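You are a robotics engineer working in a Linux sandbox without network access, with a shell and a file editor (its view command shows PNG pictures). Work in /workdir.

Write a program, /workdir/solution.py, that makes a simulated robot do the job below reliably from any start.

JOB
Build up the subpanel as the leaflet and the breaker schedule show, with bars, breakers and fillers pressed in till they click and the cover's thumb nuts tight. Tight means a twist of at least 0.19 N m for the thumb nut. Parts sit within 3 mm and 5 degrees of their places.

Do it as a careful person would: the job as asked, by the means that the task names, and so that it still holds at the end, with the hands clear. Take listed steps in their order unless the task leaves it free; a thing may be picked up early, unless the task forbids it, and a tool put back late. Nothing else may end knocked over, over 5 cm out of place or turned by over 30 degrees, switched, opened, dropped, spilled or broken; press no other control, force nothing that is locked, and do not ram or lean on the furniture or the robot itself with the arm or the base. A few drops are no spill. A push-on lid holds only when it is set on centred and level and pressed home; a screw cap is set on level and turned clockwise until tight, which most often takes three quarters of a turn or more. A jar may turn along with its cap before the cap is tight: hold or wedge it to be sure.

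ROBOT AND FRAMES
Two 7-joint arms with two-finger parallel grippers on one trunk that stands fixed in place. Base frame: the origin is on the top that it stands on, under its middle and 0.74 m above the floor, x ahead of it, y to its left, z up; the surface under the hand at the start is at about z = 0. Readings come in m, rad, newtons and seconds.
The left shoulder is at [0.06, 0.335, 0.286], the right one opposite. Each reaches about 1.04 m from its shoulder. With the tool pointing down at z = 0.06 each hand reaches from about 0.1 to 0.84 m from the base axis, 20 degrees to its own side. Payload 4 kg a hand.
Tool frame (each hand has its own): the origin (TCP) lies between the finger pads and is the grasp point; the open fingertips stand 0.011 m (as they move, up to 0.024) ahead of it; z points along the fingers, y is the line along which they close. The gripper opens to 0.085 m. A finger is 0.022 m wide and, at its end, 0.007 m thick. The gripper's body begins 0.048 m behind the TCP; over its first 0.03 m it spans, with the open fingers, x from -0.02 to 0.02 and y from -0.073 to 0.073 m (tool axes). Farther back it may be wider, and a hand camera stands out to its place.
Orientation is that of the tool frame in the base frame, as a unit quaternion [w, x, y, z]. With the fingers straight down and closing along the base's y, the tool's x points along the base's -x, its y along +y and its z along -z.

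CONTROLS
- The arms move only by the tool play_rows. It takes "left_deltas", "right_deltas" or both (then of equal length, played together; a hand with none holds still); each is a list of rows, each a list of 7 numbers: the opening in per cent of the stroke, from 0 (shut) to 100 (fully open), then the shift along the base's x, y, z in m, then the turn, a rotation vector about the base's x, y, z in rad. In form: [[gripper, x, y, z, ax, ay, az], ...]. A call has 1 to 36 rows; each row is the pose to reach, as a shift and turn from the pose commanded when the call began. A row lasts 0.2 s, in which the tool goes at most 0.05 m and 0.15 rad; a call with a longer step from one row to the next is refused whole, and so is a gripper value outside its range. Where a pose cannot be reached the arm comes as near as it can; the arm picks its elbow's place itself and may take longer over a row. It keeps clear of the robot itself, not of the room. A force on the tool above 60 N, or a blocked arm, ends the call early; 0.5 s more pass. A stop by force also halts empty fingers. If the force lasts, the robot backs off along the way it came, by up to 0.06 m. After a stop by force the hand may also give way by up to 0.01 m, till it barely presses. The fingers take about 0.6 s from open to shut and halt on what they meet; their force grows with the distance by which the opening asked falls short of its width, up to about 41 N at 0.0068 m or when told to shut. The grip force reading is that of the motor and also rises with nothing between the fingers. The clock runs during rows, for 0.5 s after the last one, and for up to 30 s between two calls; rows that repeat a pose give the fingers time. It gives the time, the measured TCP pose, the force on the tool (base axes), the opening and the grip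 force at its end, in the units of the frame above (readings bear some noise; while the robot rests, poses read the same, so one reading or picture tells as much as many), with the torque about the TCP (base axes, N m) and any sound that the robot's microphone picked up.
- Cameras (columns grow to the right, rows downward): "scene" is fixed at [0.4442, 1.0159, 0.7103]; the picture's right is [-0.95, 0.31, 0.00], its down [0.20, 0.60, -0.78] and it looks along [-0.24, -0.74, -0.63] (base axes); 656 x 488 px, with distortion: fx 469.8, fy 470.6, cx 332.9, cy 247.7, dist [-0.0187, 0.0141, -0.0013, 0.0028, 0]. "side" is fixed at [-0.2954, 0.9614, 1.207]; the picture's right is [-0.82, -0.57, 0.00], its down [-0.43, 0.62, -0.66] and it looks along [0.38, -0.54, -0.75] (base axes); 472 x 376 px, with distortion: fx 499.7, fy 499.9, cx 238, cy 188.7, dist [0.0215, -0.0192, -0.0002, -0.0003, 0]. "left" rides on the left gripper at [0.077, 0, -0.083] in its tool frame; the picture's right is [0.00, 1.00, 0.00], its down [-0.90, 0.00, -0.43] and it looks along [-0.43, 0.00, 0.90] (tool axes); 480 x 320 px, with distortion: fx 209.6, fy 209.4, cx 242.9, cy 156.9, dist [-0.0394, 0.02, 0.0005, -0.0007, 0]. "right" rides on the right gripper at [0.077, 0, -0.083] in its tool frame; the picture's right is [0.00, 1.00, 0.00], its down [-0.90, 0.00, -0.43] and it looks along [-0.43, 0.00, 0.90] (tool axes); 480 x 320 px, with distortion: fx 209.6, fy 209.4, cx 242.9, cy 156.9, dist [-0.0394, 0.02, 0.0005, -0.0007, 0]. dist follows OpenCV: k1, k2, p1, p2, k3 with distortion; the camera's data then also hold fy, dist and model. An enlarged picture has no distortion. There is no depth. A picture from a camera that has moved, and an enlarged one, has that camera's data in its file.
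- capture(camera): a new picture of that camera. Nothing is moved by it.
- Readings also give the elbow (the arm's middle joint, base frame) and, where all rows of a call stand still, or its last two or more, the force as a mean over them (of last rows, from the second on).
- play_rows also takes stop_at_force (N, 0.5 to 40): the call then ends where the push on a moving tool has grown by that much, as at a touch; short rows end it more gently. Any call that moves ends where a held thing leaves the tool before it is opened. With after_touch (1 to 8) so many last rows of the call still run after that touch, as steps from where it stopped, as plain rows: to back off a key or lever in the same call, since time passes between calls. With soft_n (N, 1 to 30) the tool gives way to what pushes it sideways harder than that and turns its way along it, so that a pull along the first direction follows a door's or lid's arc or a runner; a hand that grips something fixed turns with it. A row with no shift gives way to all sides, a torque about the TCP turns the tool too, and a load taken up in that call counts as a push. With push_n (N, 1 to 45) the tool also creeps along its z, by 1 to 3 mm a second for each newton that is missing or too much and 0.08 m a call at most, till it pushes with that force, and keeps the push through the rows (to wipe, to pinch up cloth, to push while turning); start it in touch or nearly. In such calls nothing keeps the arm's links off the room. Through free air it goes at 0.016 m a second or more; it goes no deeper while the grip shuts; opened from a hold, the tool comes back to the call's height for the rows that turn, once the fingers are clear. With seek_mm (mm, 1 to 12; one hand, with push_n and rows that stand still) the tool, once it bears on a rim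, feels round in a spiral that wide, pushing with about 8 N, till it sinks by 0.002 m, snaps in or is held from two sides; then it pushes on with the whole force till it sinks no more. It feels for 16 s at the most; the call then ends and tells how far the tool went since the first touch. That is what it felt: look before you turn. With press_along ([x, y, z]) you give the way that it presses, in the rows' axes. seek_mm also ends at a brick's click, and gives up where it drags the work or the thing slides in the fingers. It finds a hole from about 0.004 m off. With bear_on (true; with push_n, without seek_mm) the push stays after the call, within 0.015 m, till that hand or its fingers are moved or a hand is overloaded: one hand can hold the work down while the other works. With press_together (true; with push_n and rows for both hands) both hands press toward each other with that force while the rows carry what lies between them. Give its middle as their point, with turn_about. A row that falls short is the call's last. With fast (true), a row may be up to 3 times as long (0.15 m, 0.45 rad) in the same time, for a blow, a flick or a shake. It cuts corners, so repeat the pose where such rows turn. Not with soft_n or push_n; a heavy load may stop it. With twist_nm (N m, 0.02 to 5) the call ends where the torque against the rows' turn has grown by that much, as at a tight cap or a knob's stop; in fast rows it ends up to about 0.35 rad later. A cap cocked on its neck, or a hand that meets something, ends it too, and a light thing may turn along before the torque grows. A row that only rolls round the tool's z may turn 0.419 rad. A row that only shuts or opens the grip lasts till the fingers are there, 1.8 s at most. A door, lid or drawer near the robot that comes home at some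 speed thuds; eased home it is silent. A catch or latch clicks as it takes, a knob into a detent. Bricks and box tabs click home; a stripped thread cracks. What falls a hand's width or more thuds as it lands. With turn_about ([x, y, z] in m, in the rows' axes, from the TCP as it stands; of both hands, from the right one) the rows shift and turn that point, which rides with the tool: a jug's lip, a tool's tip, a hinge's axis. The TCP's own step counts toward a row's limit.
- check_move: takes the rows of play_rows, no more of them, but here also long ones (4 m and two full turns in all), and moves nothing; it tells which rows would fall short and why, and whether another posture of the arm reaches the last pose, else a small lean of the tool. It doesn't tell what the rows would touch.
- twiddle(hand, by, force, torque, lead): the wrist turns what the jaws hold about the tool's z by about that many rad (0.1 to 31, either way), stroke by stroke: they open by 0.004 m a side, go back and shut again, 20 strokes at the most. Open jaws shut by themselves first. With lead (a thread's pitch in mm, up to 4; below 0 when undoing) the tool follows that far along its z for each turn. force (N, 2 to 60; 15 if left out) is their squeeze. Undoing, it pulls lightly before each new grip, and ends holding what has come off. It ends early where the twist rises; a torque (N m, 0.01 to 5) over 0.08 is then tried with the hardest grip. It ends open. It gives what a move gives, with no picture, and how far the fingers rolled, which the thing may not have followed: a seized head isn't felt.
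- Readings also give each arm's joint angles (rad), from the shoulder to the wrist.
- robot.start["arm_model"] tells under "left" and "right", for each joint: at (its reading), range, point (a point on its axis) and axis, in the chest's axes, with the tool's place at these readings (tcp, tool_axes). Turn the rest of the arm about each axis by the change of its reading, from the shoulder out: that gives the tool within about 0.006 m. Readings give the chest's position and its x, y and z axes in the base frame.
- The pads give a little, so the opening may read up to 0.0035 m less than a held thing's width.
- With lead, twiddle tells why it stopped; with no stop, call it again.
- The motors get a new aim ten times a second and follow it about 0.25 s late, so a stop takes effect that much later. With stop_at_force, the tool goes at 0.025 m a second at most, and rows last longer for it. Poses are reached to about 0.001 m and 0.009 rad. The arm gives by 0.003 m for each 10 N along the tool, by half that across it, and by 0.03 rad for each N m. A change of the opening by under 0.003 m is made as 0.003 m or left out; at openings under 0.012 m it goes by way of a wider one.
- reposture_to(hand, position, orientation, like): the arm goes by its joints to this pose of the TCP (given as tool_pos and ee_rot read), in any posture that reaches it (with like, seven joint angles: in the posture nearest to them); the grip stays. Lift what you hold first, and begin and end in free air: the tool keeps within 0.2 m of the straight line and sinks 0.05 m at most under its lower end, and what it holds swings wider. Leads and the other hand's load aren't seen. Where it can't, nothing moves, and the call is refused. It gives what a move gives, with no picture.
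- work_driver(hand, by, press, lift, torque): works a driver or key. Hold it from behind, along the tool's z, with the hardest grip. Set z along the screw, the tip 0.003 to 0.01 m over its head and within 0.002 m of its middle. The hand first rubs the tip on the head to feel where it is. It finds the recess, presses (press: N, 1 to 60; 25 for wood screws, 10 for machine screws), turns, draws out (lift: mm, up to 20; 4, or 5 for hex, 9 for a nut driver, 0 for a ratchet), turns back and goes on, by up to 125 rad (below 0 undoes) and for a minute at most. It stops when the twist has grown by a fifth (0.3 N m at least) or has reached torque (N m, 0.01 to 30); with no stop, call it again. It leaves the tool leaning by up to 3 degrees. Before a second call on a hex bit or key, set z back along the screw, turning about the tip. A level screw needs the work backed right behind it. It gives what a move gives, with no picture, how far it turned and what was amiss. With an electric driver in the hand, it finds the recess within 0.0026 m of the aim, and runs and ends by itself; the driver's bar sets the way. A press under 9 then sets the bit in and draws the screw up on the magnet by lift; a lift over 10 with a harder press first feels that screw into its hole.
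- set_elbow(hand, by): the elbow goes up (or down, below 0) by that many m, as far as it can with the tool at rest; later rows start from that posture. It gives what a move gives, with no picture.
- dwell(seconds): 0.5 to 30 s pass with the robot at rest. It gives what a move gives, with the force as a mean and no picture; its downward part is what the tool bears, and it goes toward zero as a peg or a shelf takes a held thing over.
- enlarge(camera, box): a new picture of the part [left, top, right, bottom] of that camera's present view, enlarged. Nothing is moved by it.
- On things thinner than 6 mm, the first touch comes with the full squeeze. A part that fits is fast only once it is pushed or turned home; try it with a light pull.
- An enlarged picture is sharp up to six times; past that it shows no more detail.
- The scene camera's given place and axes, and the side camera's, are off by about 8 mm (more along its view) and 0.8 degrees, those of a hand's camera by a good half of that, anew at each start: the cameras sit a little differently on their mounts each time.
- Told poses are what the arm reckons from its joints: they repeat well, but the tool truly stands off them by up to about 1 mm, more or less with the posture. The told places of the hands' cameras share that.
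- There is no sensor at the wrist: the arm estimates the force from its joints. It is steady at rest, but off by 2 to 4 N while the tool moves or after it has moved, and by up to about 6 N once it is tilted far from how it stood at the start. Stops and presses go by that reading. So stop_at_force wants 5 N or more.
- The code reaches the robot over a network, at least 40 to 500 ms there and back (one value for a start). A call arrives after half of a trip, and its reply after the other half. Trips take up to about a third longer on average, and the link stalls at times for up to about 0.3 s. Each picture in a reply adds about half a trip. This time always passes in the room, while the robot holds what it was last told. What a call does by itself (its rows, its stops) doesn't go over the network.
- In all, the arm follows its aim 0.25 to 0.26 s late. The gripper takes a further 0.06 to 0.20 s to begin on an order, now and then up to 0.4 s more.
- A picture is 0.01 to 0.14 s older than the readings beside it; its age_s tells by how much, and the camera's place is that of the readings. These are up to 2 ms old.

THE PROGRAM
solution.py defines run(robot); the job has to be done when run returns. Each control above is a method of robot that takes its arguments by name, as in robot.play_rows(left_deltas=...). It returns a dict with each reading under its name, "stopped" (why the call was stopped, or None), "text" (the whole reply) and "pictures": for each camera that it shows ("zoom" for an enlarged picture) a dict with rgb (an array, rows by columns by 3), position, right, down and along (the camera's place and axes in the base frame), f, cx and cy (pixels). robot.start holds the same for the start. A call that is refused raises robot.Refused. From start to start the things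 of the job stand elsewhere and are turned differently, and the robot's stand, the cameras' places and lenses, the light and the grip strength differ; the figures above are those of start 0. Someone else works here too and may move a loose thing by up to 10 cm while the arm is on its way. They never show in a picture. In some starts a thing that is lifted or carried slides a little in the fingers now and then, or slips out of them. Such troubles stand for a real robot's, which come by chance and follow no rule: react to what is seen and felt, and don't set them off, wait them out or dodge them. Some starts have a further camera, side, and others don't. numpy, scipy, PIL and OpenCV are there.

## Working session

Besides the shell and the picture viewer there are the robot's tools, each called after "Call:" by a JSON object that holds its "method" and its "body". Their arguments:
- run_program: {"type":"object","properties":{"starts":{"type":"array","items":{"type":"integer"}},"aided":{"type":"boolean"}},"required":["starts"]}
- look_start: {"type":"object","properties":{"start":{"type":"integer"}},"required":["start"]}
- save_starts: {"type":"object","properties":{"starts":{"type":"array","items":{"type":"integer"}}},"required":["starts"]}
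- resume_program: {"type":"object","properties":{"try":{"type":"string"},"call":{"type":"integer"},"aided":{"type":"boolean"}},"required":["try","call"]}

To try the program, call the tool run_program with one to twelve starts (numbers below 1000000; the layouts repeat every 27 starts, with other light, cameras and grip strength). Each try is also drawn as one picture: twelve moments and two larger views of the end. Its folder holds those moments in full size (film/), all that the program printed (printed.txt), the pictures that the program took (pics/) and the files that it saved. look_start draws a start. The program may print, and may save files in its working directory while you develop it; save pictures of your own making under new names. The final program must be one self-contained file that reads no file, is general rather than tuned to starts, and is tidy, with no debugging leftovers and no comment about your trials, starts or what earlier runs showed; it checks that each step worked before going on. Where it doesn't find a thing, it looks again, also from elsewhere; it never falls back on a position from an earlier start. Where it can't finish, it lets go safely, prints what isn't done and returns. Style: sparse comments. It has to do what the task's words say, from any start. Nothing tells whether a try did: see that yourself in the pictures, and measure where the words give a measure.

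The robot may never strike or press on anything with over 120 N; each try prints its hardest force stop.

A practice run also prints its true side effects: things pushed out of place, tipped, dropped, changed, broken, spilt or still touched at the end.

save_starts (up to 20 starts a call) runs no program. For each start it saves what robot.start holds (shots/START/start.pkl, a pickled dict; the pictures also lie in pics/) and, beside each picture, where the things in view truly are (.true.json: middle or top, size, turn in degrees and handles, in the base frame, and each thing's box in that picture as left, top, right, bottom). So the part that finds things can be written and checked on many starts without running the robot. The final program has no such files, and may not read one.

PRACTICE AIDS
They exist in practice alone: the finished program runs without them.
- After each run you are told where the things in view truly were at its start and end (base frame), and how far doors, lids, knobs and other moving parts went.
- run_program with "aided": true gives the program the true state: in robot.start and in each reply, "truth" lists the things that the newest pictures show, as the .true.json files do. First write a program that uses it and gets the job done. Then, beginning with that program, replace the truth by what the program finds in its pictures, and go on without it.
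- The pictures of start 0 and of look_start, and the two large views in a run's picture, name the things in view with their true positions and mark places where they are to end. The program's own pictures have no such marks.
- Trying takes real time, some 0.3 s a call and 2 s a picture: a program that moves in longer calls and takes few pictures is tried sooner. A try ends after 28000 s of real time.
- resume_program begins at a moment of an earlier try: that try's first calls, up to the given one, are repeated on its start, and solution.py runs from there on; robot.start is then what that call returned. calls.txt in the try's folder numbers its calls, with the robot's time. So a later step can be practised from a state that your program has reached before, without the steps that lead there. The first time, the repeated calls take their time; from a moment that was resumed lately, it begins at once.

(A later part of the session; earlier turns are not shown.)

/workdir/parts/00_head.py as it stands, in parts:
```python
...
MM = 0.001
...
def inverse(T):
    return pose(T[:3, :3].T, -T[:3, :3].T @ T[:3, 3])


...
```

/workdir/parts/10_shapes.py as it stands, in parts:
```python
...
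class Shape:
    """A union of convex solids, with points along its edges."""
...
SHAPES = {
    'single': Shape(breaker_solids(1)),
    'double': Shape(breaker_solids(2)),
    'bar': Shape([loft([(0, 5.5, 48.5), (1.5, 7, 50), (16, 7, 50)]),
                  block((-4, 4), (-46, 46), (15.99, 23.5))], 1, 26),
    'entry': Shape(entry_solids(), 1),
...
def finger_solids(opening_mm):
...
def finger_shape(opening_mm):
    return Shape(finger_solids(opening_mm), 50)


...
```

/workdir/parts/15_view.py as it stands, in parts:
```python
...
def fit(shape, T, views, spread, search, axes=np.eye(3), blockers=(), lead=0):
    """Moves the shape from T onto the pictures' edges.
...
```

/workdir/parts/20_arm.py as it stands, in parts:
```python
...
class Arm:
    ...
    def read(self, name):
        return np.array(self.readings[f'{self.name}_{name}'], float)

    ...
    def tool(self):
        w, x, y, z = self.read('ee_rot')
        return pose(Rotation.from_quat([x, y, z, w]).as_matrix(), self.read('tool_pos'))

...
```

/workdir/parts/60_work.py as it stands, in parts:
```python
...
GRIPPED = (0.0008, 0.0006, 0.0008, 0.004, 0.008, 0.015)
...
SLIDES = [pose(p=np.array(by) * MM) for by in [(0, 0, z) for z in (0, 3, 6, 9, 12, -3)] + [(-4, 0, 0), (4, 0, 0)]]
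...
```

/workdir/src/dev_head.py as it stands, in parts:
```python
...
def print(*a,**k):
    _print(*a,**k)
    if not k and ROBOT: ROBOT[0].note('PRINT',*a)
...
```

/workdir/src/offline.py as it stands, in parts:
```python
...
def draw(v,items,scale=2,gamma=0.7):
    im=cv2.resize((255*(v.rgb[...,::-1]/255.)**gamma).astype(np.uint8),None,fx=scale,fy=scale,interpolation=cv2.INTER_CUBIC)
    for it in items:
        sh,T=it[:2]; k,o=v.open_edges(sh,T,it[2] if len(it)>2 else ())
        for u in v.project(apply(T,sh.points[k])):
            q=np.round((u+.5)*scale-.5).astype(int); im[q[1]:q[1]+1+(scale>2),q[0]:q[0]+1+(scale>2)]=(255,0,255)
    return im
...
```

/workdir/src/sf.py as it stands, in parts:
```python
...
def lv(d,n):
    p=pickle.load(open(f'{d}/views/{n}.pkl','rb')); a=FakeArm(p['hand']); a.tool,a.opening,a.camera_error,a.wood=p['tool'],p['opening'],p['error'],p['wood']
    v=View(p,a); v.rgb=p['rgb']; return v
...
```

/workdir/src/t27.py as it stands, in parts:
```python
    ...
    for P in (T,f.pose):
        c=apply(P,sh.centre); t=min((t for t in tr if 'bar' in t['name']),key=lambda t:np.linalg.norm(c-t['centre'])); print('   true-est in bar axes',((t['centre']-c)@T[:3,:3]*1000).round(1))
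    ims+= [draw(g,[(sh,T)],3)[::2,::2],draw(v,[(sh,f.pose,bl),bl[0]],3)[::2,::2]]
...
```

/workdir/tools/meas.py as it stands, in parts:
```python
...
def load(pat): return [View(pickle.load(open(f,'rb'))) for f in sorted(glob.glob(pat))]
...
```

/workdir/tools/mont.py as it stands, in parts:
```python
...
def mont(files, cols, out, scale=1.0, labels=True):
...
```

```bash
cd /workdir; for r in runs/034_* runs/032_*; do echo $r; awk '/STEP 13/,/STEP 15/' $r/trace.txt | grep "load moved\|lower [TF]\|heard\|sight filler" | grep -v " enla " | sed 's/  */ /g; s/.*play . //; s/true-est/te/; s/stopped.*heard/heard/' | cut -c1-110 | head -13; done 2>&1 | head -230
```

```text
runs/034_start136
 sight filler [-0.4 -0. -0. -0. 0. -0.5] score 1.56 te [1.8 0.5 0.4] z0.012 tilt 0 yaw 3.0
 load moved [ 0.4 1. 0.7 0. -0.2 0.1] True te [ 1.5 -0.1 1.1] z0.114 tilt 1 yaw -90.0
 lower True gap 1.5
press<press_home<seat p[ 357.8 -142.9 90.4] F[-6. -6. 34.] w29.9 {'heard': 'snap'}
 sight filler [-0.6 0.2 -0.4 -0. -0. -0.2] score 1.71 te [ 1.8 -0.3 0.9] z0.012 tilt 0 yaw -72.0
 load moved [ 1.7 -0.5 -2.2 0. 0.1 0. ] True te [ 1.4 -0. -1.9] z0.115 tilt 0 yaw 90.0
 lower True gap 4.4
press<press_home<seat p[280.8 -18.1 90.4] F[-1. -8. 33.] w29.9 {'heard': 'snap'}
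runs/034_start137
 sight filler [-0.3 0.3 -0.1 0. 0. -1.4] score 1.62 te [0. 1.5 1.7] z0.012 tilt 0 yaw -118.0
 load moved [-0.3 -0.1 -3. 0. -0. -0.1] True te [ 0.5 -0.9 -1.3] z0.114 tilt 0 yaw 90.0
 lower False gap 5.8
 load moved [ 0.4 0.3 0.4 -0. 0. 0.1] True te [-0.6 -0.8 -2.4] z0.11 tilt 0 yaw 90.0
 lower False gap 5.1
 load moved [-0.5 0.2 -0.2 -0. -0. 0. ] True te [-0.7 0.1 -0.9] z0.112 tilt 0 yaw 90.0
 lower False gap 5.3
 load moved [ 1.4 -0.4 0.5 -0. 0. 0.3] True te [ 0.5 1.6 -0. ] z0.109 tilt 0 yaw -119.0
 sight filler [ 1. 0.1 -0.3 0. -0. 0.4] score 1.66 te [0. 1.4 1. ] z0.012 tilt 0 yaw -118.0
 load moved [-0.6 0.2 -0.3 -0. 0. 0.4] True te [ 0.1 -0.3 0.1] z0.112 tilt 0 yaw 89.0
 lower True gap 4.0
press<press_home<seat p[ 358.7 -444. 90.4] F[-9. -2. 35.] w29.9 {'heard': 'snap'}
 sight filler [ 0.4 0.1 0. -0. 0.1 0. ] score 1.77 te [0.1 0.9 0.7] z0.012 tilt 0 yaw -145.0
runs/034_start139
 sight filler [0.1 1.4 0.1 0. 0. 0.5] score 1.66 te [ 0. -1.4 0. ] z0.012 tilt 0 yaw 178.0
 load moved [-0. 1.2 0.6 0. -0.1 0.3] True te [-0. -0.3 0.5] z0.114 tilt 1 yaw 89.0
feel<lower<seat p[ 356.8 -593.1 92.6] F[1. 1. 3.] w30.0 {'heard': 'pop'}
 lower True gap 1.3
press<press_home<seat p[ 357.3 -593.2 90.2] F[-5. 4. 36.] w30.0 {'heard': 'snap, snap'}
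 sight filler [-0.2 -0.4 -0.3 0. -0. -0.4] score 1.68 te [1.7 0.5 0.9] z0.012 tilt 0 yaw 131.0
 load moved [ 0.9 0.9 0.7 -0. -0.1 0.1] True te [-0.3 -0.4 0.7] z0.115 tilt 0 yaw -90.0
 lower True gap 0.9
press<press_home<seat p[ 280.3 -465.5 90.6] F[-2. 7. 37.] w30.0 {'heard': 'snap'}
runs/034_start140
 sight filler [-0.1 0.4 0.4 -0. 0.1 0.1] score 1.66 te [ 0.3 -0.4 0.2] z0.012 tilt 0 yaw 85.0
 load moved [ 1.3 -0.6 0.2 -0. -0.2 0.4] True te [ 0.3 0.5 -0.3] z0.111 tilt 0 yaw 0.0
 sight filler [-0.6 1. -0. 0. 0. -0.6] score 1.52 te [ 1.6 -0. 0.7] z0.012 tilt 0 yaw 0.0
 load moved [ 1.4 -0.3 3.7 0. -0.1 -0.1] True te [-0.1 -0.2 0.8] z0.111 tilt 0 yaw -90.0
 lower True gap 1.4
press<press_home<seat p[ 358.1 -443.1 90. ] F[-8. 1. 36.] w30.0 {'heard': 'snap'}
 sight filler [-0.2 -0.7 0. -0. 0. -0.5] score 1.67 te [ 0.5 -0.5 -0. ] z0.012 tilt 0 yaw -148.0
 load moved [ 0.3 -0.2 -0. -0. -0. 0.2] True te [ 0.5 -2.1 -2.6] z0.112 tilt 1 yaw 89.0
 lower False gap 4.9
 load moved [-1.1 -0.6 2.6 0. -0. -0.2] True te [ 1.7 -0.5 -0.7] z0.112 tilt 0 yaw 89.0
 lower True gap 2.1
press<press_home<seat p[ 280.2 -310.8 91.8] F[-4. -4. 36.] w30.0 {'heard': 'snap'}
runs/034_start143
 sight filler [-1.1 -0.6 -0.1 0. 0.1 0.1] score 1.56 te [ 0. -1. 0.7] z0.012 tilt 0 yaw 168.0
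 load moved [ 0.4 0.1 0.3 -0. 0. 0.1] True te [0.4 0. 0.7] z0.113 tilt 0 yaw -90.0
 lower True gap 3.0
press<press_home<seat p[ 359. -343.8 90.8] F[-4. 1. 35.] w30.0 {'heard': 'snap'}
 sight filler [-0.3 -0.5 0.1 0. -0. -0.1] score 1.75 te [-0.5 -0.3 0.7] z0.012 tilt 0 yaw 28.0
 load moved [ 0.5 -0.3 0.5 -0. -0.2 0.3] True te [ 0.1 -0.4 1.3] z0.114 tilt 0 yaw -90.0
 lower True gap 2.1
press<press_home<seat p[ 281.3 -215.9 90.6] F[-3. -4. 35.] w30.0 {'heard': 'snap'}
runs/034_start144
 sight filler [ 0.6 0.2 -0.3 -0. -0. 0.1] score 1.70 te [-1. 0.7 1.8] z0.012 tilt 0 yaw 125.0
 load moved [-3.2 -0.1 1.4 0. -0.1 0. ] True te [-0.1 1.5 2.4] z0.114 tilt 0 yaw -91.0
 lower True gap 1.3
press<press_home<seat p[ 359.5 -341.4 90.5] F[-5. -3. 36.] w30.0 {'heard': 'snap'}
 sight filler [-0. -0.1 -0.5 -0. -0. -0.1] score 1.63 te [0.1 0.5 1.2] z0.012 tilt 0 yaw -69.0
 load moved [-0.9 -0. -0.8 -0. 0. 0.2] True te [-0.1 0. -0.3] z0.114 tilt 0 yaw 90.0
 lower True gap 3.1
press<press_home<seat p[ 280.2 -215.3 90.6] F[-6. -4. 37.] w30.0 {'heard': 'snap'}
runs/034_start147
 sight filler [-0.1 0.2 -0.1 0. 0. -0.3] score 1.68 te [ 0.4 -0.1 1.4] z0.012 tilt 0 yaw -145.0
 load moved [ 2.1 0.4 2. 0. -0. 0.2] True te [0.2 0.1 0.3] z0.109 tilt 1 yaw 180.0
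 sight filler [ 0.6 0.5 -0.2 0. 0. 0.4] score 1.45 te [0.4 0.5 0.8] z0.012 tilt 0 yaw -180.0
 load moved [-1.7 1.3 1.9 0. 0.1 0.1] True te [ 0.6 -1.5 2.3] z0.113 tilt 0 yaw 90.0
 lower True gap 2.8
press<press_home<seat p[ 359.9 -445.1 90.5] F[-8. 4. 36.] w30.0 {'heard': 'snap'}
 sight filler [ 0.4 -0.6 0.1 -0. -0. 0.3] score 1.69 te [0.4 0.1 1. ] z0.012 tilt 0 yaw 159.0
 load moved [-0. -0.9 0.4 -0. -0. 0.4] True te [ 1. -0.1 1.1] z0.113 tilt 0 yaw -90.0
 lower True gap 2.3
press<press_home<seat p[ 281.2 -310.7 92. ] F[-4. 0. 37.] w30.0 {'heard': 'snap'}
runs/034_start150
 sight filler [-0.3 0.7 -0.5 0. -0. 0. ] score 1.49 te [-0. 2.3 1.4] z0.012 tilt 0 yaw 144.0
 load moved [ 0.7 -0.1 -3.2 -0. 0.1 0. ] True te [-0. -0.8 -3.3] z0.113 tilt 0 yaw -90.0
 lower False gap 9.7
 load moved [-0.6 -0.2 -0. -0. 0. 0. ] True te [-0.3 -0. -2.1] z0.111 tilt 0 yaw -90.0
press<lower<seat p[ 357.1 -340.8 92. ] F[ 1. 0. -1.] w30.0 {'heard': 'pop, pop', 'stopped in row 9 (right hand
 lower False gap 5.9
feel<seat<bring p[ 356.7 -341. 121.7] F[-1. -1. -1.] w30.0 {'heard': 'snap, snap'}
 load moved [-0.3 0.5 -0.1 -0. 0. -0. ] True te [ 0.2 -0.5 -2.9] z0.111 tilt 0 yaw -90.0
 lower False gap 5.8
 load moved [ 1.3 -0.2 1.1 0. -0. -0.1] True te [-1.3 1.8 -1. ] z0.108 tilt 0 yaw 144.0
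 sight filler [-0.9 -0.3 -0.5 0. 0. -0.3] score 1.54 te [0.9 1.6 1.2] z0.012 tilt 0 yaw 144.0
 load moved [-0. 0.1 -2.6 -0. 0. 0.1] True te [ 0.4 -0. -2.6] z0.114 tilt 0 yaw -90.0
 lower False gap 5.9
runs/034_start152
runs/034_start155
 sight filler [-0.4 1.2 -0.4 -0. -0. 0.2] score 1.72 te [-1.4 0.5 1.5] z0.012 tilt 0 yaw -92.0
 load moved [-0.3 0.6 -0.4 -0. 0. -0. ] True te [-0.3 1.1 0.1] z0.113 tilt 0 yaw 90.0
 lower True gap 2.9
press<press_home<seat p[ 359.1 -343.4 90.6] F[-7. 3. 34.] w30.1 {'heard': 'snap'}
 sight filler [-0.5 1. -0.5 0. 0. -0.2] score 1.51 te [-0.6 1.1 1.4] z0.012 tilt 0 yaw 137.0
 load moved [-1.1 0.6 -1.1 -0. 0.1 0.1] True te [-0.7 0.4 -0. ] z0.114 tilt 0 yaw -90.0
 lower False gap 7.4
 load moved [-1.3 0.3 5.4 0. 0. -0.1] True te [-1. 1.2 1.9] z0.11 tilt 0 yaw -91.0
 lower True gap 1.7
press<press_home<seat p[ 281.8 -214.9 90.5] F[-2. -2. 35.] w30.1 {'heard': 'snap'}
runs/034_start158
 sight filler [ 0.3 -0.6 0.1 0. 0. -0.3] score 1.73 te [-0.8 0.7 1. ] z0.012 tilt 0 yaw 54.0
 load moved [ 0.3 -0.4 -0.1 -0. 0.1 0. ] True te [-0.5 -0.1 0.3] z0.115 tilt 0 yaw 90.0
 lower True gap 1.8
press<press_home<seat p[359.9 -44.1 90.3] F[-6. 10. 33.] w30.0 {'heard': 'snap'}
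 sight filler [ 0.5 -1.1 -0. -0. -0.1 0.6] score 1.60 te [-0.3 0.7 1.4] z0.012 tilt 0 yaw -17.0
 load moved [-1.1 -0.7 -0.3 -0.1 -0.1 0.7] True te [-0.1 0.9 0.3] z0.112 tilt 1 yaw -91.0
 sight filler [-0.4 0.4 -0.4 -0. -0. 0.2] score 1.74 te [-0.6 0.6 1. ] z0.012 tilt 0 yaw -90.0
 load moved [-0.6 -0.2 -0.4 -0. -0. 0.1] True te [ 0.2 -1. -2.3] z0.112 tilt 0 yaw 90.0
 lower True gap 3.5
press<press_home<seat p[282. 82.8 90.4] F[-4. 7. 34.] w30.0 {'heard': 'snap'}
runs/034_start161
 sight filler [ 0.2 -0.1 -0.4 0. 0. -0. ] score 1.65 te [-0.5 1.1 2.1] z0.012 tilt 0 yaw 52.0
 load moved [ 0.1 -0.3 0.5 -0. 0.1 0.2] True te [-0.5 -0.6 1.4] z0.115 tilt 1 yaw -90.0
 lower True gap 2.0
press<press_home<seat p[359.4 50.6 91.8] F[-7. 7. 37.] w29.9 {'heard': 'snap'}
 sight filler [-0.8 0.3 -0.2 -0. -0. 0.3] score 1.71 te [0.1 0.4 1.5] z0.012 tilt 0 yaw 79.0
 load moved [ 0.1 -0.3 0.4 0. 0. -0.3] True te [ 0.1 -0.2 0.7] z0.114 tilt 0 yaw -90.0
 lower True gap 2.4
press<press_home<seat p[281. 183.2 90.5] F[ -5. -11. 34.] w29.9 {'heard': 'snap'}
runs/032_start111
 sight filler [-0.3 0. -0.2 -0. -0. -0.2] score 1.71 te [1.4 0.4 1.4] z0.012 tilt 0 yaw -118.0
 load moved [ 0.1 -0.5 1. -0. -0.2 0.1] True te [ 1.4 -0.5 1.4] z0.114 tilt 0 yaw 89.0
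 lower True gap 1.9
press<press_home<seat p[ 308.9 -493.1 90.1] F[-3. 3. 34.] w30.0 {'heard': 'snap'}
 sight filler [ 0.1 0.1 -0.1 -0.1 0. -0.1] score 1.73 te [ 0.8 -0.1 1.6] z0.012 tilt 0 yaw 71.0
 load moved [ 1. 0.6 0.4 -0.1 -0.2 -0. ] True te [1.4 0.4 0.8] z0.112 tilt 0 yaw 0.0
 sight filler [ 0.9 -0.3 0.1 0. 0.1 0.1] score 1.61 te [0.1 1.3 0.5] z0.012 tilt 0 yaw 0.0
 load moved [ 0.3 0. 0.5 0. -0.1 -0.4] True te [ 0.2 1. -0.2] z0.114 tilt 0 yaw -90.0
 lower True gap 1.8
press<press_home<seat p[ 231.2 -363. 92.6] F[-4. 15. 36.] w30.0 {'heard': 'snap'}
runs/032_start115
 sight filler [-0.1 2.6 -0.4 -0. 0. 0.5] score 1.76 te [-0.6 -0.6 1.3] z0.012 tilt 0 yaw 135.0
 load moved [0. 0. 0. 0. 0. 0.] False te [-0.2 1.2 1.2] z0.115 tilt 0 yaw -90.0
 lower True gap 1.9
press<press_home<seat p[359.5 56.2 90.6] F[-4. 4. 36.] w29.9 {'heard': 'snap'}
 sight filler [-0.4 0.7 0. 0. 0. -0.3] score 1.61 te [-0.2 1.2 1.8] z0.012 tilt 0 yaw -127.0
 load moved [-1. 0.2 -1. -0. 0.1 0.1] True te [-0.1 0.8 -0.3] z0.114 tilt 0 yaw 90.0
 lower True gap 3.0
press<press_home<seat p[281.8 185.4 90.6] F[ -6. -12. 34.] w29.9 {'heard': 'snap'}
runs/032_start121
 sight filler [ 0.2 1.1 0.1 -0. -0. -0.2] score 1.75 te [ 0.5 -0.9 2.2] z0.012 tilt 0 yaw 71.0
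 load moved [-0. 0.1 0.2 0. -0.1 0. ] True te [-1. 0. 0.1] z0.114 tilt 0 yaw -89.0
 lower True gap 2.1
press<press_home<seat p[359.5 55.3 90.8] F[-6. 8. 34.] w30.0 {'heard': 'snap'}
 sight filler [-0. 0.3 0. 0. -0. -0.2] score 1.62 te [-0.1 -0.6 1.5] z0.012 tilt 0 yaw 146.0
 load moved [ 0.8 -0.2 0.9 -0. -0.1 0.1] True te [-0.5 0.8 1.5] z0.115 tilt 0 yaw -90.0
 lower True gap 1.0
press<press_home<seat p[282.5 182.5 90.8] F[-6. 3. 34.] w30.0 {'heard': 'snap'}
runs/032_start122
 sight filler [-0.6 -0.4 0.1 0.1 0. 0.3] score 1.63 te [2.1 0.2 0.6] z0.012 tilt 0 yaw -154.0
 load moved [ 1.8 1.4 0.3 0. -0.5 0.1] True te [1.5 0.3 0.3] z0.112 tilt 1 yaw 180.0
 sight filler [ 1.1 0.6 -0. 0. -0. -0.4] score 1.73 te [ 0.9 -0.6 0.7] z0.012 tilt 0 yaw 180.0
 load moved [-2.5 0.1 1.6 -0. -0.1 0.1] True te [-0.1 0.7 1.2] z0.113 tilt 0 yaw 90.0
 lower True gap 1.4
press<press_home<seat p[358.8 58.9 90. ] F[-5. 2. 36.] w30.0 {'heard': 'snap, pop'}
set_grip<let_go<seat p[358.8 58.5 89.9] F[-2. 1. 1.] w35.6 {'heard': 'snap'}
 sight filler [-0.2 0.5 -0.3 -0. -0. -0.1] score 1.60 te [ 0.4 -1.1 1.3] z0.012 tilt 0 yaw -70.0
 load moved [ 1.2 0.8 1. 0. -0.1 -0. ] True te [-1. -0.2 1.3] z0.113 tilt 0 yaw 90.0
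 lower True gap 1.8
press<press_home<seat p[280.9 183.6 90.2] F[ -5. -13. 36.] w30.0 {'heard': 'snap'}
runs/032_start126
 sight filler [-0.5 0.1 -0.4 -0. -0. 0.3] score 1.71 te [1. 1. 1.9] z0.012 tilt 0 yaw -82.0
 load moved [-1.1 -0.5 2.3 -0. -0.1 0.3] True te [-0. 1. 1.8] z0.113 tilt 0 yaw 90.0
 lower True gap 0.6
press<press_home<seat p[ 359.6 -593.4 90.6] F[-7. 5. 35.] w30.0 {'heard': 'snap'}
 sight filler [-0.7 0.4 -0.3 -0. -0. -0.1] score 1.63 te [0.9 0. 1.3] z0.012 tilt 0 yaw -122.0
 load moved [-0.2 -0.2 -0.4 -0. 0.1 0.1] True te [ 0. -0.2 -0.7] z0.113 tilt 1 yaw 89.0
 lower True gap 4.1
press<press_home<seat p[ 280.8 -466.1 90.5] F[-5. 2. 35.] w30.0 {'heard': 'snap'}
runs/032_start129
runs/032_start132
 sight filler [-0.1 -1.1 0.1 -0. 0. 0.4] score 1.66 te [ 0.7 -0. 0.6] z0.012 tilt 0 yaw 3.0
travel<reach<lower p[382.3 -37. 133.5] F[ 0. -2. 0.] w0.0 {'heard': 'thud', 'stopped in row 15 (left hand)': '
 sight filler [-1.2 -0.5 -0.4 0. -0. 0.1] score 1.74 te [ 1.2 -0.2 1.2] z0.012 tilt 0 yaw 101.0
 load moved [-0.1 -0.3 -0.1 -0. 0.1 0.1] True te [0.6 0.6 0.4] z0.114 tilt 0 yaw -91.0
 lower True gap 1.9
press<press_home<seat p[359.3 55.4 90.4] F[-4. 5. 35.] w29.9 {'heard': 'snap'}
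 sight filler [-0.4 -1.6 -0.3 -0. -0.1 0.6] score 1.67 te [ 0.4 -0.3 0.8] z0.012 tilt 0 yaw -83.0
 load moved [-0.8 -0.6 -0. 0. -0.2 -0.1] True te [0.8 0.3 0.3] z0.115 tilt 0 yaw 90.0
 lower True gap 2.1
press<press_home<seat p[280.1 182.9 90.6] F[-4. 2. 40.] w29.9 {'heard': 'snap'}
runs/032_start133
 sight filler [-1.1 0.3 -0.4 -0. -0. -0.8] score 1.61 te [ 0.8 -0.3 1.5] z0.012 tilt 0 yaw 124.0
 load moved [ 1.1 0.2 0.7 0. -0.1 -0.2] True te [-0.3 0.6 1.3] z0.115 tilt 0 yaw -89.0
 lower True gap 1.2
press<press_home<seat p[359.1 55.5 90.9] F[-4. 5. 34.] w30.0 {'heard': 'snap'}
 sight filler [-1.6 0.9 -0.1 0. -0. -0.5] score 1.78 te [ 0.9 -0.5 1.1] z0.012 tilt 0 yaw 132.0
 load moved [ 0.9 0.3 1.3 -0. -0.2 -0. ] True te [-0.8 -0.6 1.7] z0.116 tilt 1 yaw -90.0
 lower True gap 0.7
press<press_home<seat p[281.1 178.1 93.3] F[-3. 2. 34.] w30.0 {'heard': 'snap'}
```

```bash
cd /workdir; cat src/sf.py | head -30; grep -n "enla" runs/034_start150/trace.txt | awk '$1~/:6[3-7][0-9]$/' | head -12;  OMP_NUM_THREADS=1 python3 src/sf.py runs/034_start150 650 657 666 651
```

```text
# show fits: sf.py rundir call [call...]
exec(open('/workdir/src/offline.py').read())
def lv(d,n):
    p=pickle.load(open(f'{d}/views/{n}.pkl','rb')); a=FakeArm(p['hand']); a.tool,a.opening,a.camera_error,a.wood=p['tool'],p['opening'],p['error'],p['wood']
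    v=View(p,a); v.rgb=p['rgb']; return v
if __name__=='__main__':
    d=sys.argv[1]; F=pickle.load(open(d+'/fits.pkl','rb')); ims=[]
    for n in map(int,sys.argv[2:]):
        v=lv(d,n); im=draw(v,[(BOX if k=='box' else SHAPES[k],T) for m,k,T,*_ in F if m==n],2 if len(sys.argv)<7 else 1)
        cv2.putText(im,str(n),(5,20),0,0.6,(0,255,0),2); ims.append(im)
    mont(ims,2 if len(ims)<5 else 3,'/workdir/v/a.png',0.7 if 1<len(ims)<5 else 1)
765:634 0s enla r close_up<inspect<seat 
771:637 0s enla r view_from<look<remember 
778:643 0s enla r close_up<sight<pick 
786:650 0s enla r close_up<look_at_load<lower 
788:651 0s enla r look_at_box<lower<seat 
796:657 0s enla r close_up<look_at_load<lower 
798:658 0s enla r look_at_box<lower<seat 
808:666 0s enla r close_up<look_at_load<lower 
810:667 0s enla r look_at_box<lower<seat 
821:675 0s enla r close_up<look_at_load<set_down 
```

View /workdir/v/a.png

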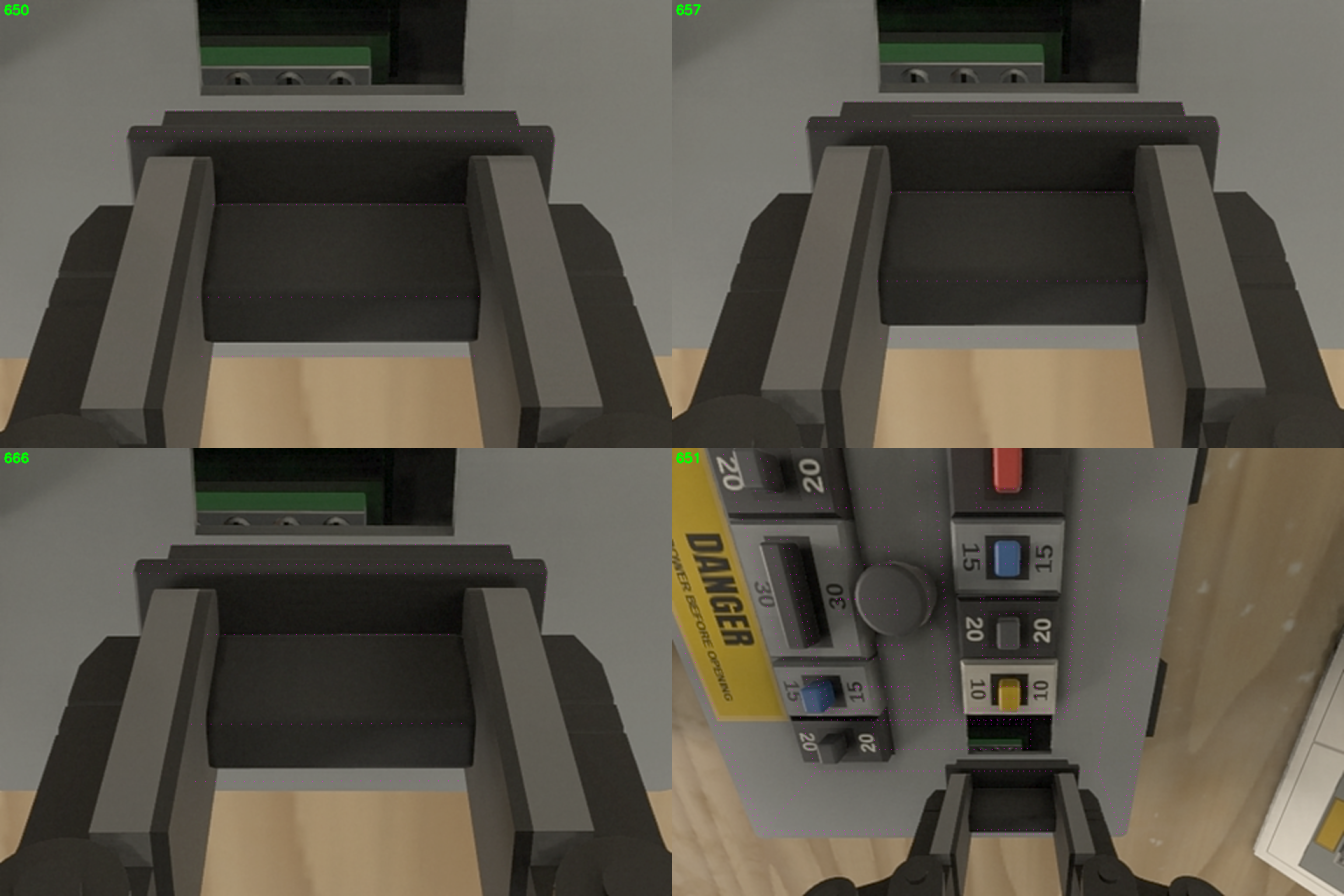

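```bash
cd /workdir; cat src/t28.py; cat > src/t32.py <<'E'
import sys; args=sys.argv[1:]; sys.argv=sys.argv[:1]; __name__='x'
exec(open('/workdir/src/sf.py').read())
d,n=args[0],int(args[1]); F=[f for f in pickle.load(open(d+'/fits.pkl','rb')) if f[0]==n][0]; v=lv(d,n); tool=v.tool; sh=SHAPES[F[1]]; P=inverse(tool)@F[3]
ims=[]
for ch in SLIDES:
    f=fit(sh,tool@ch@P,[v],GRIPPED,0.0025,tool[:3,:3]); print((ch[:3,3]*1000),((inverse(tool)@f.pose-P)[:3,3]*1000).round(1),'%.2f %.0f'%(f.support,f.evidence))
    if ch[2,3] in (0,-0.003) and not ch[0,3]: ims.append(draw(v,[(sh,f.pose)],3,0.45))
ims.append(draw(v,[(sh,F[3]),(finger_shape(round(v.opening/MM)),tool)],3,0.45))
ims.append(draw(v,[(Shape(finger_solids(30)[:1]+finger_solids(30)[5:6],0.5),tool)],3,0.45))
mont(ims,2,'/workdir/v/a.png',0.55)
E
OMP_NUM_THREADS=1 python3 src/t32.py runs/034_start150 650
```

```text
import sys; kinds=sys.argv[1].split(','); ds=sys.argv[2:]; sys.argv=sys.argv[:1]
exec(open('/workdir/src/sf.py').read().split("if __name__")[0])
for d in ds:
    F=pickle.load(open(d+'/fits.pkl','rb')); lines={int(l.split()[0]):l for l in open(d+'/trace.txt') if l[0].isdigit()}
    for n,kind,T,prior,tr in F:
        if kind in kinds and prior is not None and 'look_at_load' in lines.get(n,''):
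            v=lv(d,n); sh=SHAPES[kind]; tool=v.tool; held=inverse(tool)@prior
            fs=[fit(sh,tool@c@held,[v],GRIPPED,0.0025,tool[:3,:3]) for c in SLIDES+PIVOTS]; a=likeliest(*fs[:len(SLIDES)]); b=likeliest(*fs)
            tr=tr['things'] if isinstance(tr,dict) else tr or []
            def err(P):
                c=apply(P,sh.centre); t=min((t for t in tr if KIND.get(t['name'])==kind),key=lambda t:np.linalg.norm(c-t['centre']),default=None); return t and (((t['centre']-c)*1000).round(1),t['tilt'])
            if a is not b or a.support<0.5: print(d[-12:],n,kind,lines[n].split()[-1][-10:],'%.2f %.0f -> %.2f %.0f'%(a.support,a.evidence,b.support,b.evidence),'turn %.1f'%np.degrees(step_between(prior,b.pose)[3:]@tool[:3,1]),err(a.pose),err(b.pose),'tilt %.0f'%np.degrees(np.arccos(b.pose[2,2])))
[0. 0. 0.] [-0.8  0.3 -1. ] 0.48 41
[0. 0. 3.] [-0.6  0.1  2.7] 0.18 -29
[0. 0. 6.] [-0.4 -0.3  5.7] 0.24 -14
[0. 0. 9.] [ 0.  -0.   9.1] 0.19 -27
[ 0.  0. 12.] [ 0.  -0.1 12.1] 0.31 4
[ 0.  0. -3.] [ 0.7 -0.1 -3.2] 0.61 69
[-4.  0.  0.] [-2.7  0.3  1.9] 0.52 44
[4. 0. 0.] [ 3.5  0.3 -0.4] 0.19 -26
```

View /workdir/v/a.png

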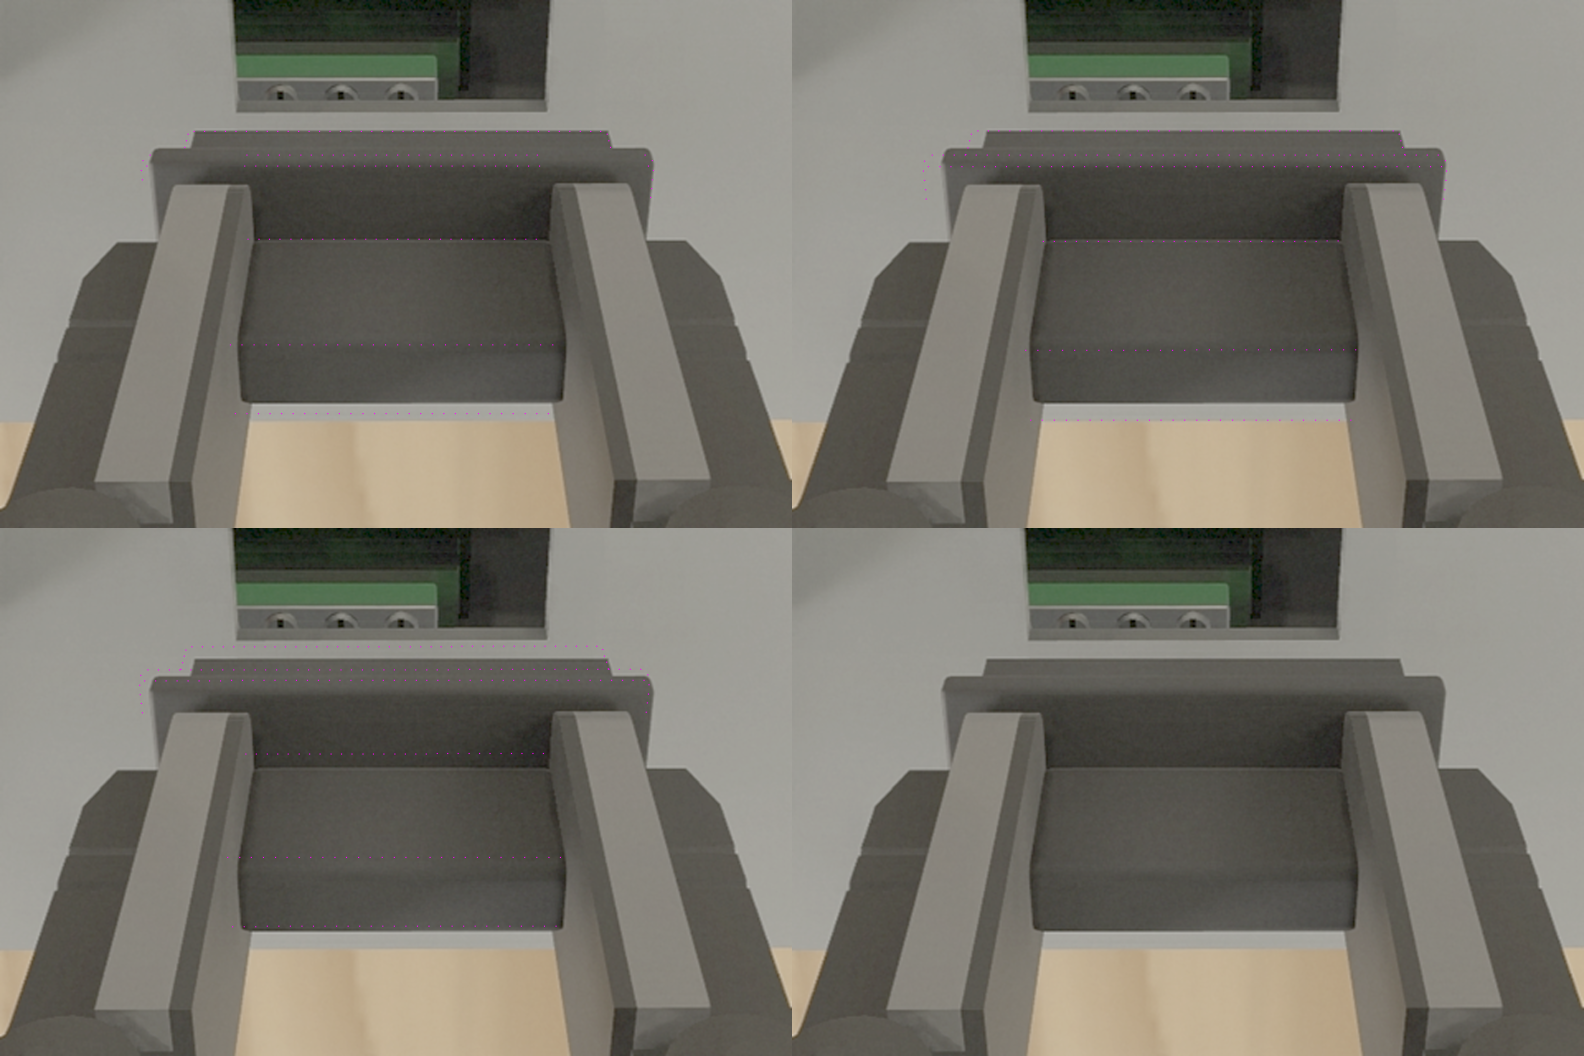

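```bash
cd /workdir; for f in $(grep -l "pop" runs/0[23]*/trace.txt); do echo == $f; grep -n "heard\|STEP" $f | grep -B2 -A2 "pop" | sed "s/  */ /g; s/'stopped[^']*': '[^']*'//g" | cut -c1-130 | head -12; done 2>&1 | head -150; grep -ho "'heard': '[^']*'" runs/0[23]*/trace.txt | sort | uniq -c | sort -rn
```

```text
== runs/023_start30/trace.txt
199: STEP 3 ground bar
291:248 616s play r press<press_home<seat p[ 294.8 -528.5 43.3] F[-3. 6. 36.] w7.9 {'heard': 'snap'}
292:249 619s play r set_grip<let_go<seat p[ 294.6 -528.8 44.4] F[-0. 0. -1.] w14.0 {'heard': 'pop'}
295: STEP 4 60 A breaker
333:280 677s play r press<press_home<seat p[ 309.4 -378.7 83. ] F[-3. 3. 32.] w40.0 {'heard': 'snap'}
== runs/023_start34/trace.txt
508: STEP 6 20 A breaker
541:451 1132s play r travel<reach<set_down p[ 37. 192.4 177.9] F[-0. 1. -1.] w0.7 {, 'heard': 'thud', }
757:617 1595s play r press<lower<seat p[360.4 103.5 132.5] F[-2. 4. 9.] w40.0 {'the right tool went since the first touch': [0.001
779:634 1621s play r travel<reach<lower p[204.2 175. 167.6] F[-1. 1. -0.] w0.0 {, 'heard': 'thud', }
1039:851 2447s play l press<press_home<seat p[358.8 104.5 82.7] F[-4. 4. 35.] w40.3 {'heard': 'snap'}
== runs/023_start35/trace.txt
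557:449 1069s play l press<press_home<seat p[ 279.9 -279.6 83.3] F[-5. 16. 32.] w39.9 {'heard': 'snap'}
561: STEP 10 15 A breaker
603:485 1156s play r press<press_home<seat p[ 281. -312.8 86.7] F[-2. -6. 32.] w39.9 {'heard': 'snap, pop'}
604:486 1158s play r set_grip<let_go<seat p[ 281. -312.7 86.7] F[ 1. -1. 0.] w46.0 {'heard': 'snap'}
607: STEP 11 20 A breaker
--
704:561 1343s play r press<press_home<seat p[ 359.5 -343.6 90.3] F[-9. -2. 36.] w30.0 {'heard': 'snap'}
708: STEP 14 filler
739:586 1417s play r press<press_home<seat p[ 281.5 -214. 90.5] F[-6. -6. 38.] w30.0 {'heard': 'snap, pop'}
743: STEP 15 thumb nut
800: STEP 16 thumb nut
== runs/023_start43/trace.txt
747: STEP 12 cover
774: STEP 13 filler
792:635 1227s play r feel<lower<seat p[ 359.4 -643.8 92.7] F[-2. -2. 5.] w30.0 {'heard': 'pop'}
794:636 1229s play r press<press_home<seat p[ 359.6 -644.3 91.4] F[-8. 2. 36.] w30.0 {'heard': 'snap, snap'}
798: STEP 14 filler
== runs/023_start45/trace.txt
554:463 1102s play r press<press_home<seat p[ 359.1 -542.5 82.9] F[-6. 5. 33.] w40.0 {'heard': 'snap'}
558: STEP 7 10 A breaker
604:501 1190s play r press<lower<seat p[ 365.4 -568.1 111.9] F[-2. 2. 2.] w40.0 {, 'the right tool went since the first touch': [0
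614:508 1200s play r feel<lower<seat p[ 359.5 -568.3 113.1] F[-0. 2. 3.] w40.0 {'stopped': "stopped in row 15 (right hand): the fo
615:509 1215s play r press<lower<seat p[ 366.3 -562.2 107.6] F[1. 1. 3.] w40.0 {, 'the right tool went since the first touch': [0.
== runs/025_start31/trace.txt
224: STEP 6 20 A breaker
274:473 1247s play r drop<seat<bring p[ 359.2 -549.3 196.3] F[1. 2. 0.] w60.1 {'heard': 'thud'}
309:502 1396s play r feel<pick<bring p[ 308.7 -570.2 40.1] F[-1. -3. 0.] w76.0 {'heard': 'pop'}
310:503 1398s play r rise<pick<bring p[ 308.9 -568.3 140.4] F[ 1. 1. -1.] w76.0 {'heard': 'snap'}
360:544 1477s play r press<press_home<seat p[ 359.3 -543.4 83.4] F[-6. 3. 35.] w40.0 {'heard': 'snap'}
365: STEP 7 10 A breaker
414:587 1569s play r drop<seat<bring p[ 359.5 -593.4 197.9] F[1. 1. 0.] w60.1 {'heard': 'thud'}
498:658 1934s play r feel<pick<bring p[ 363.6 -562.6 88. ] F[ 2. -2. -2.] w41.8 {'heard': 'pop, pop, pop'}
528:682 1989s play r press<press_home<seat p[ 359.4 -567.2 83. ] F[-5. 7. 34.] w40.0 {'heard': 'snap'}
533: STEP 8 20 A breaker
623:760 2244s play r feel<pick<bring p[ 305.5 -594. 87.1] F[-0. -1. 2.] w40.0 {'stopped': "stopped in row 3 (right hand): the forc
624:761 2245s play r rise<pick<bring p[ 305.3 -593.4 186.2] F[ 1. 1. -2.] w40.0 {'heard': 'snap'}
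== runs/026_start35/trace.txt
756:613 1422s play r press<press_home<seat p[ 359. -344.7 90.5] F[-6. -3. 35.] w30.0 {'heard': 'snap'}
760: STEP 14 filler
863:695 1597s play r press<lower<seat p[ 279.4 -217.8 92.3] F[ 0. -1. 0.] w30.0 {, 'the right tool went since the first touch': [-
906:727 1661s play r press<press_home<seat p[ 280.5 -217.2 90.4] F[-4. -4. 35.] w30.0 {'heard': 'snap'}
910: STEP 15 thumb nut
== runs/026_start46/trace.txt
665: STEP 8 20 A breaker
709:584 1224s play r press<press_home<seat p[ 231.3 -497.8 85.5] F[-2. 4. 34.] w40.0 {'heard': 'snap'}
710:585 1226s play r set_grip<let_go<seat p[ 231. -498.3 86.7] F[ 0. -1. -1.] w46.1 {'heard': 'pop'}
713: STEP 9 30 A breaker
775:637 1312s play r press<press_home<seat p[ 231.3 -531. 82.7] F[-3. 5. 33.] w40.0 {'heard': 'snap'}
== runs/032_start115/trace.txt
171: STEP 2 neutral bar
224:197 566s play l press<press_home<seat p[341.3 217.3 43.2] F[-7. 3. 36.] w7.9 {'heard': 'snap'}
225:198 568s play l set_grip<let_go<seat p[341.4 217.1 44. ] F[-1. 0. -2.] w14.1 {'heard': 'pop'}
228: STEP 3 ground bar
287:248 696s play l press<press_home<seat p[344.6 21.5 44.1] F[-5. 8. 34.] w7.9 {'heard': 'snap'}
== runs/032_start122/trace.txt
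712: STEP 12 cover
743: STEP 13 filler
784:640 1333s play l press<press_home<seat p[358.8 58.9 90. ] F[-5. 2. 36.] w30.0 {'heard': 'snap, pop'}
785:641 1335s play l set_grip<let_go<seat p[358.8 58.5 89.9] F[-2. 1. 1.] w35.6 {'heard': 'snap'}
788: STEP 14 filler
== runs/032_start133/trace.txt
518:437 1039s play l press<press_home<seat p[359.1 106.9 83. ] F[-2. 6. 33.] w40.0 {'heard': 'snap'}
522: STEP 7 10 A breaker
586:492 1158s play r feel<seat<bring p[358.4 83.1 112.6] F[ 2. -5. -4.] w40.0 {'heard': 'pop'}
587:493 1159s play r travel<reach<lower p[358.4 83.7 169.2] F[ 2. -1. -3.] w40.0 {'heard': 'pop, snap'}
597:500 1172s play r press<press_home<seat p[358.8 82. 83.2] F[ -7. -11. 34.] w40.0 {'heard': 'snap'}
601: STEP 8 20 A breaker
== runs/034_start139/trace.txt
857: STEP 12 cover
887: STEP 13 filler
908:750 1633s play r feel<lower<seat p[ 356.8 -593.1 92.6] F[1. 1. 3.] w30.0 {'heard': 'pop'}
910:751 1635s play r press<press_home<seat p[ 357.3 -593.2 90.2] F[-5. 4. 36.] w30.0 {'heard': 'snap, snap'}
914: STEP 14 filler
== runs/034_start140/trace.txt
778: STEP 8 20 A breaker
830:698 1537s play r press<lower<seat p[ 280.8 -345.9 94.1] F[-2. -3. -1.] w40.0 {, 'the right tool went since the first touch': [
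832:699 1538s play r feel<seat<bring p[ 280.5 -345.8 95.3] F[-2. -3. 2.] w40.0 {'stopped': "stopped in row 2 (right hand): the for
836: STEP 9 30 A breaker
906:757 1635s play r press<press_home<seat p[ 281. -384.6 84.3] F[-3. 1. 33.] w40.0 {'heard': 'snap'}
== runs/034_start144/trace.txt
746: STEP 11 20 A breaker
862:710 1389s play r press<press_home<seat p[ 281. -347. 85.2] F[-0. 3. 32.] w40.0 {'heard': 'snap'}
863:711 1391s play r set_grip<let_go<seat p[ 281. -347.3 86.2] F[ 1. 0. -0.] w46.4 {'heard': 'pop'}
866: STEP 12 cover
897: STEP 13 filler
== runs/034_start150/trace.txt
629: STEP 10 15 A breaker
688:574 1193s play r press<press_home<seat p[ 281.4 -313.3 85.7] F[-3. -2. 33.] w40.0 {'heard': 'snap'}
689:575 1196s play r set_grip<let_go<seat p[ 281.5 -313.3 86.6] F[-1. -1. -0.] w46.0 {'heard': 'pop'}
692: STEP 11 20 A breaker
734:610 1264s play r press<press_home<seat p[ 280.7 -347.8 85. ] F[-3. 1. 32.] w40.0 {'heard': 'snap'}
738: STEP 12 cover
768: STEP 13 filler
803:662 1375s play r press<lower<seat p[ 357.1 -340.8 92. ] F[ 1. 0. -1.] w30.0 {, 'the right tool went since the first touch': [-
805:663 1377s play r feel<seat<bring p[ 356.7 -341. 121.7] F[-1. -1. -1.] w30.0 {'heard': 'snap, snap'}
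856:702 1440s play r feel<lower<seat p[ 359.8 -344.2 92.2] F[-1. 1. -1.] w30.0 {'stopped': "stopped in row 4 (right hand): the for
872:713 1469s play r travel<reach<set_down p[ 392.1 -675.3 129.3] F[-0. -0. -1.] w31.2 {'heard': 'pop'}
969:786 1610s play r press<lower<seat p[ 358.4 -337.5 110.6] F[-1. -1. -0.] w30.0 {, 'the right tool went since the first touch': 
== runs/034_start158/trace.txt
313:267 654s play l press<press_home<seat p[359.3 71. 82.9] F[-4. 6. 33.] w39.9 {'heard': 'snap'}
317: STEP 5 15 A breaker
382:322 787s play l press<press_home<seat p[359.4 37.4 84.3] F[-7. 5. 34.] w39.9 {'heard': 'snap, pop'}
383:323 789s play l set_grip<let_go<seat p[359.2 37.5 84.2] F[ 1. -0. 2.] w46.4 {'heard': 'snap'}
386: STEP 6 20 A breaker
    474 'heard': 'snap'
     31 'heard': 'thud'
     18 'heard': 'pop'
      4 'heard': 'snap, pop'
      3 'heard': 'snap, snap'
      3 'heard': 'pop, pop'
      2 'heard': 'pop, snap'
      1 'heard': 'pop, pop, pop'
```

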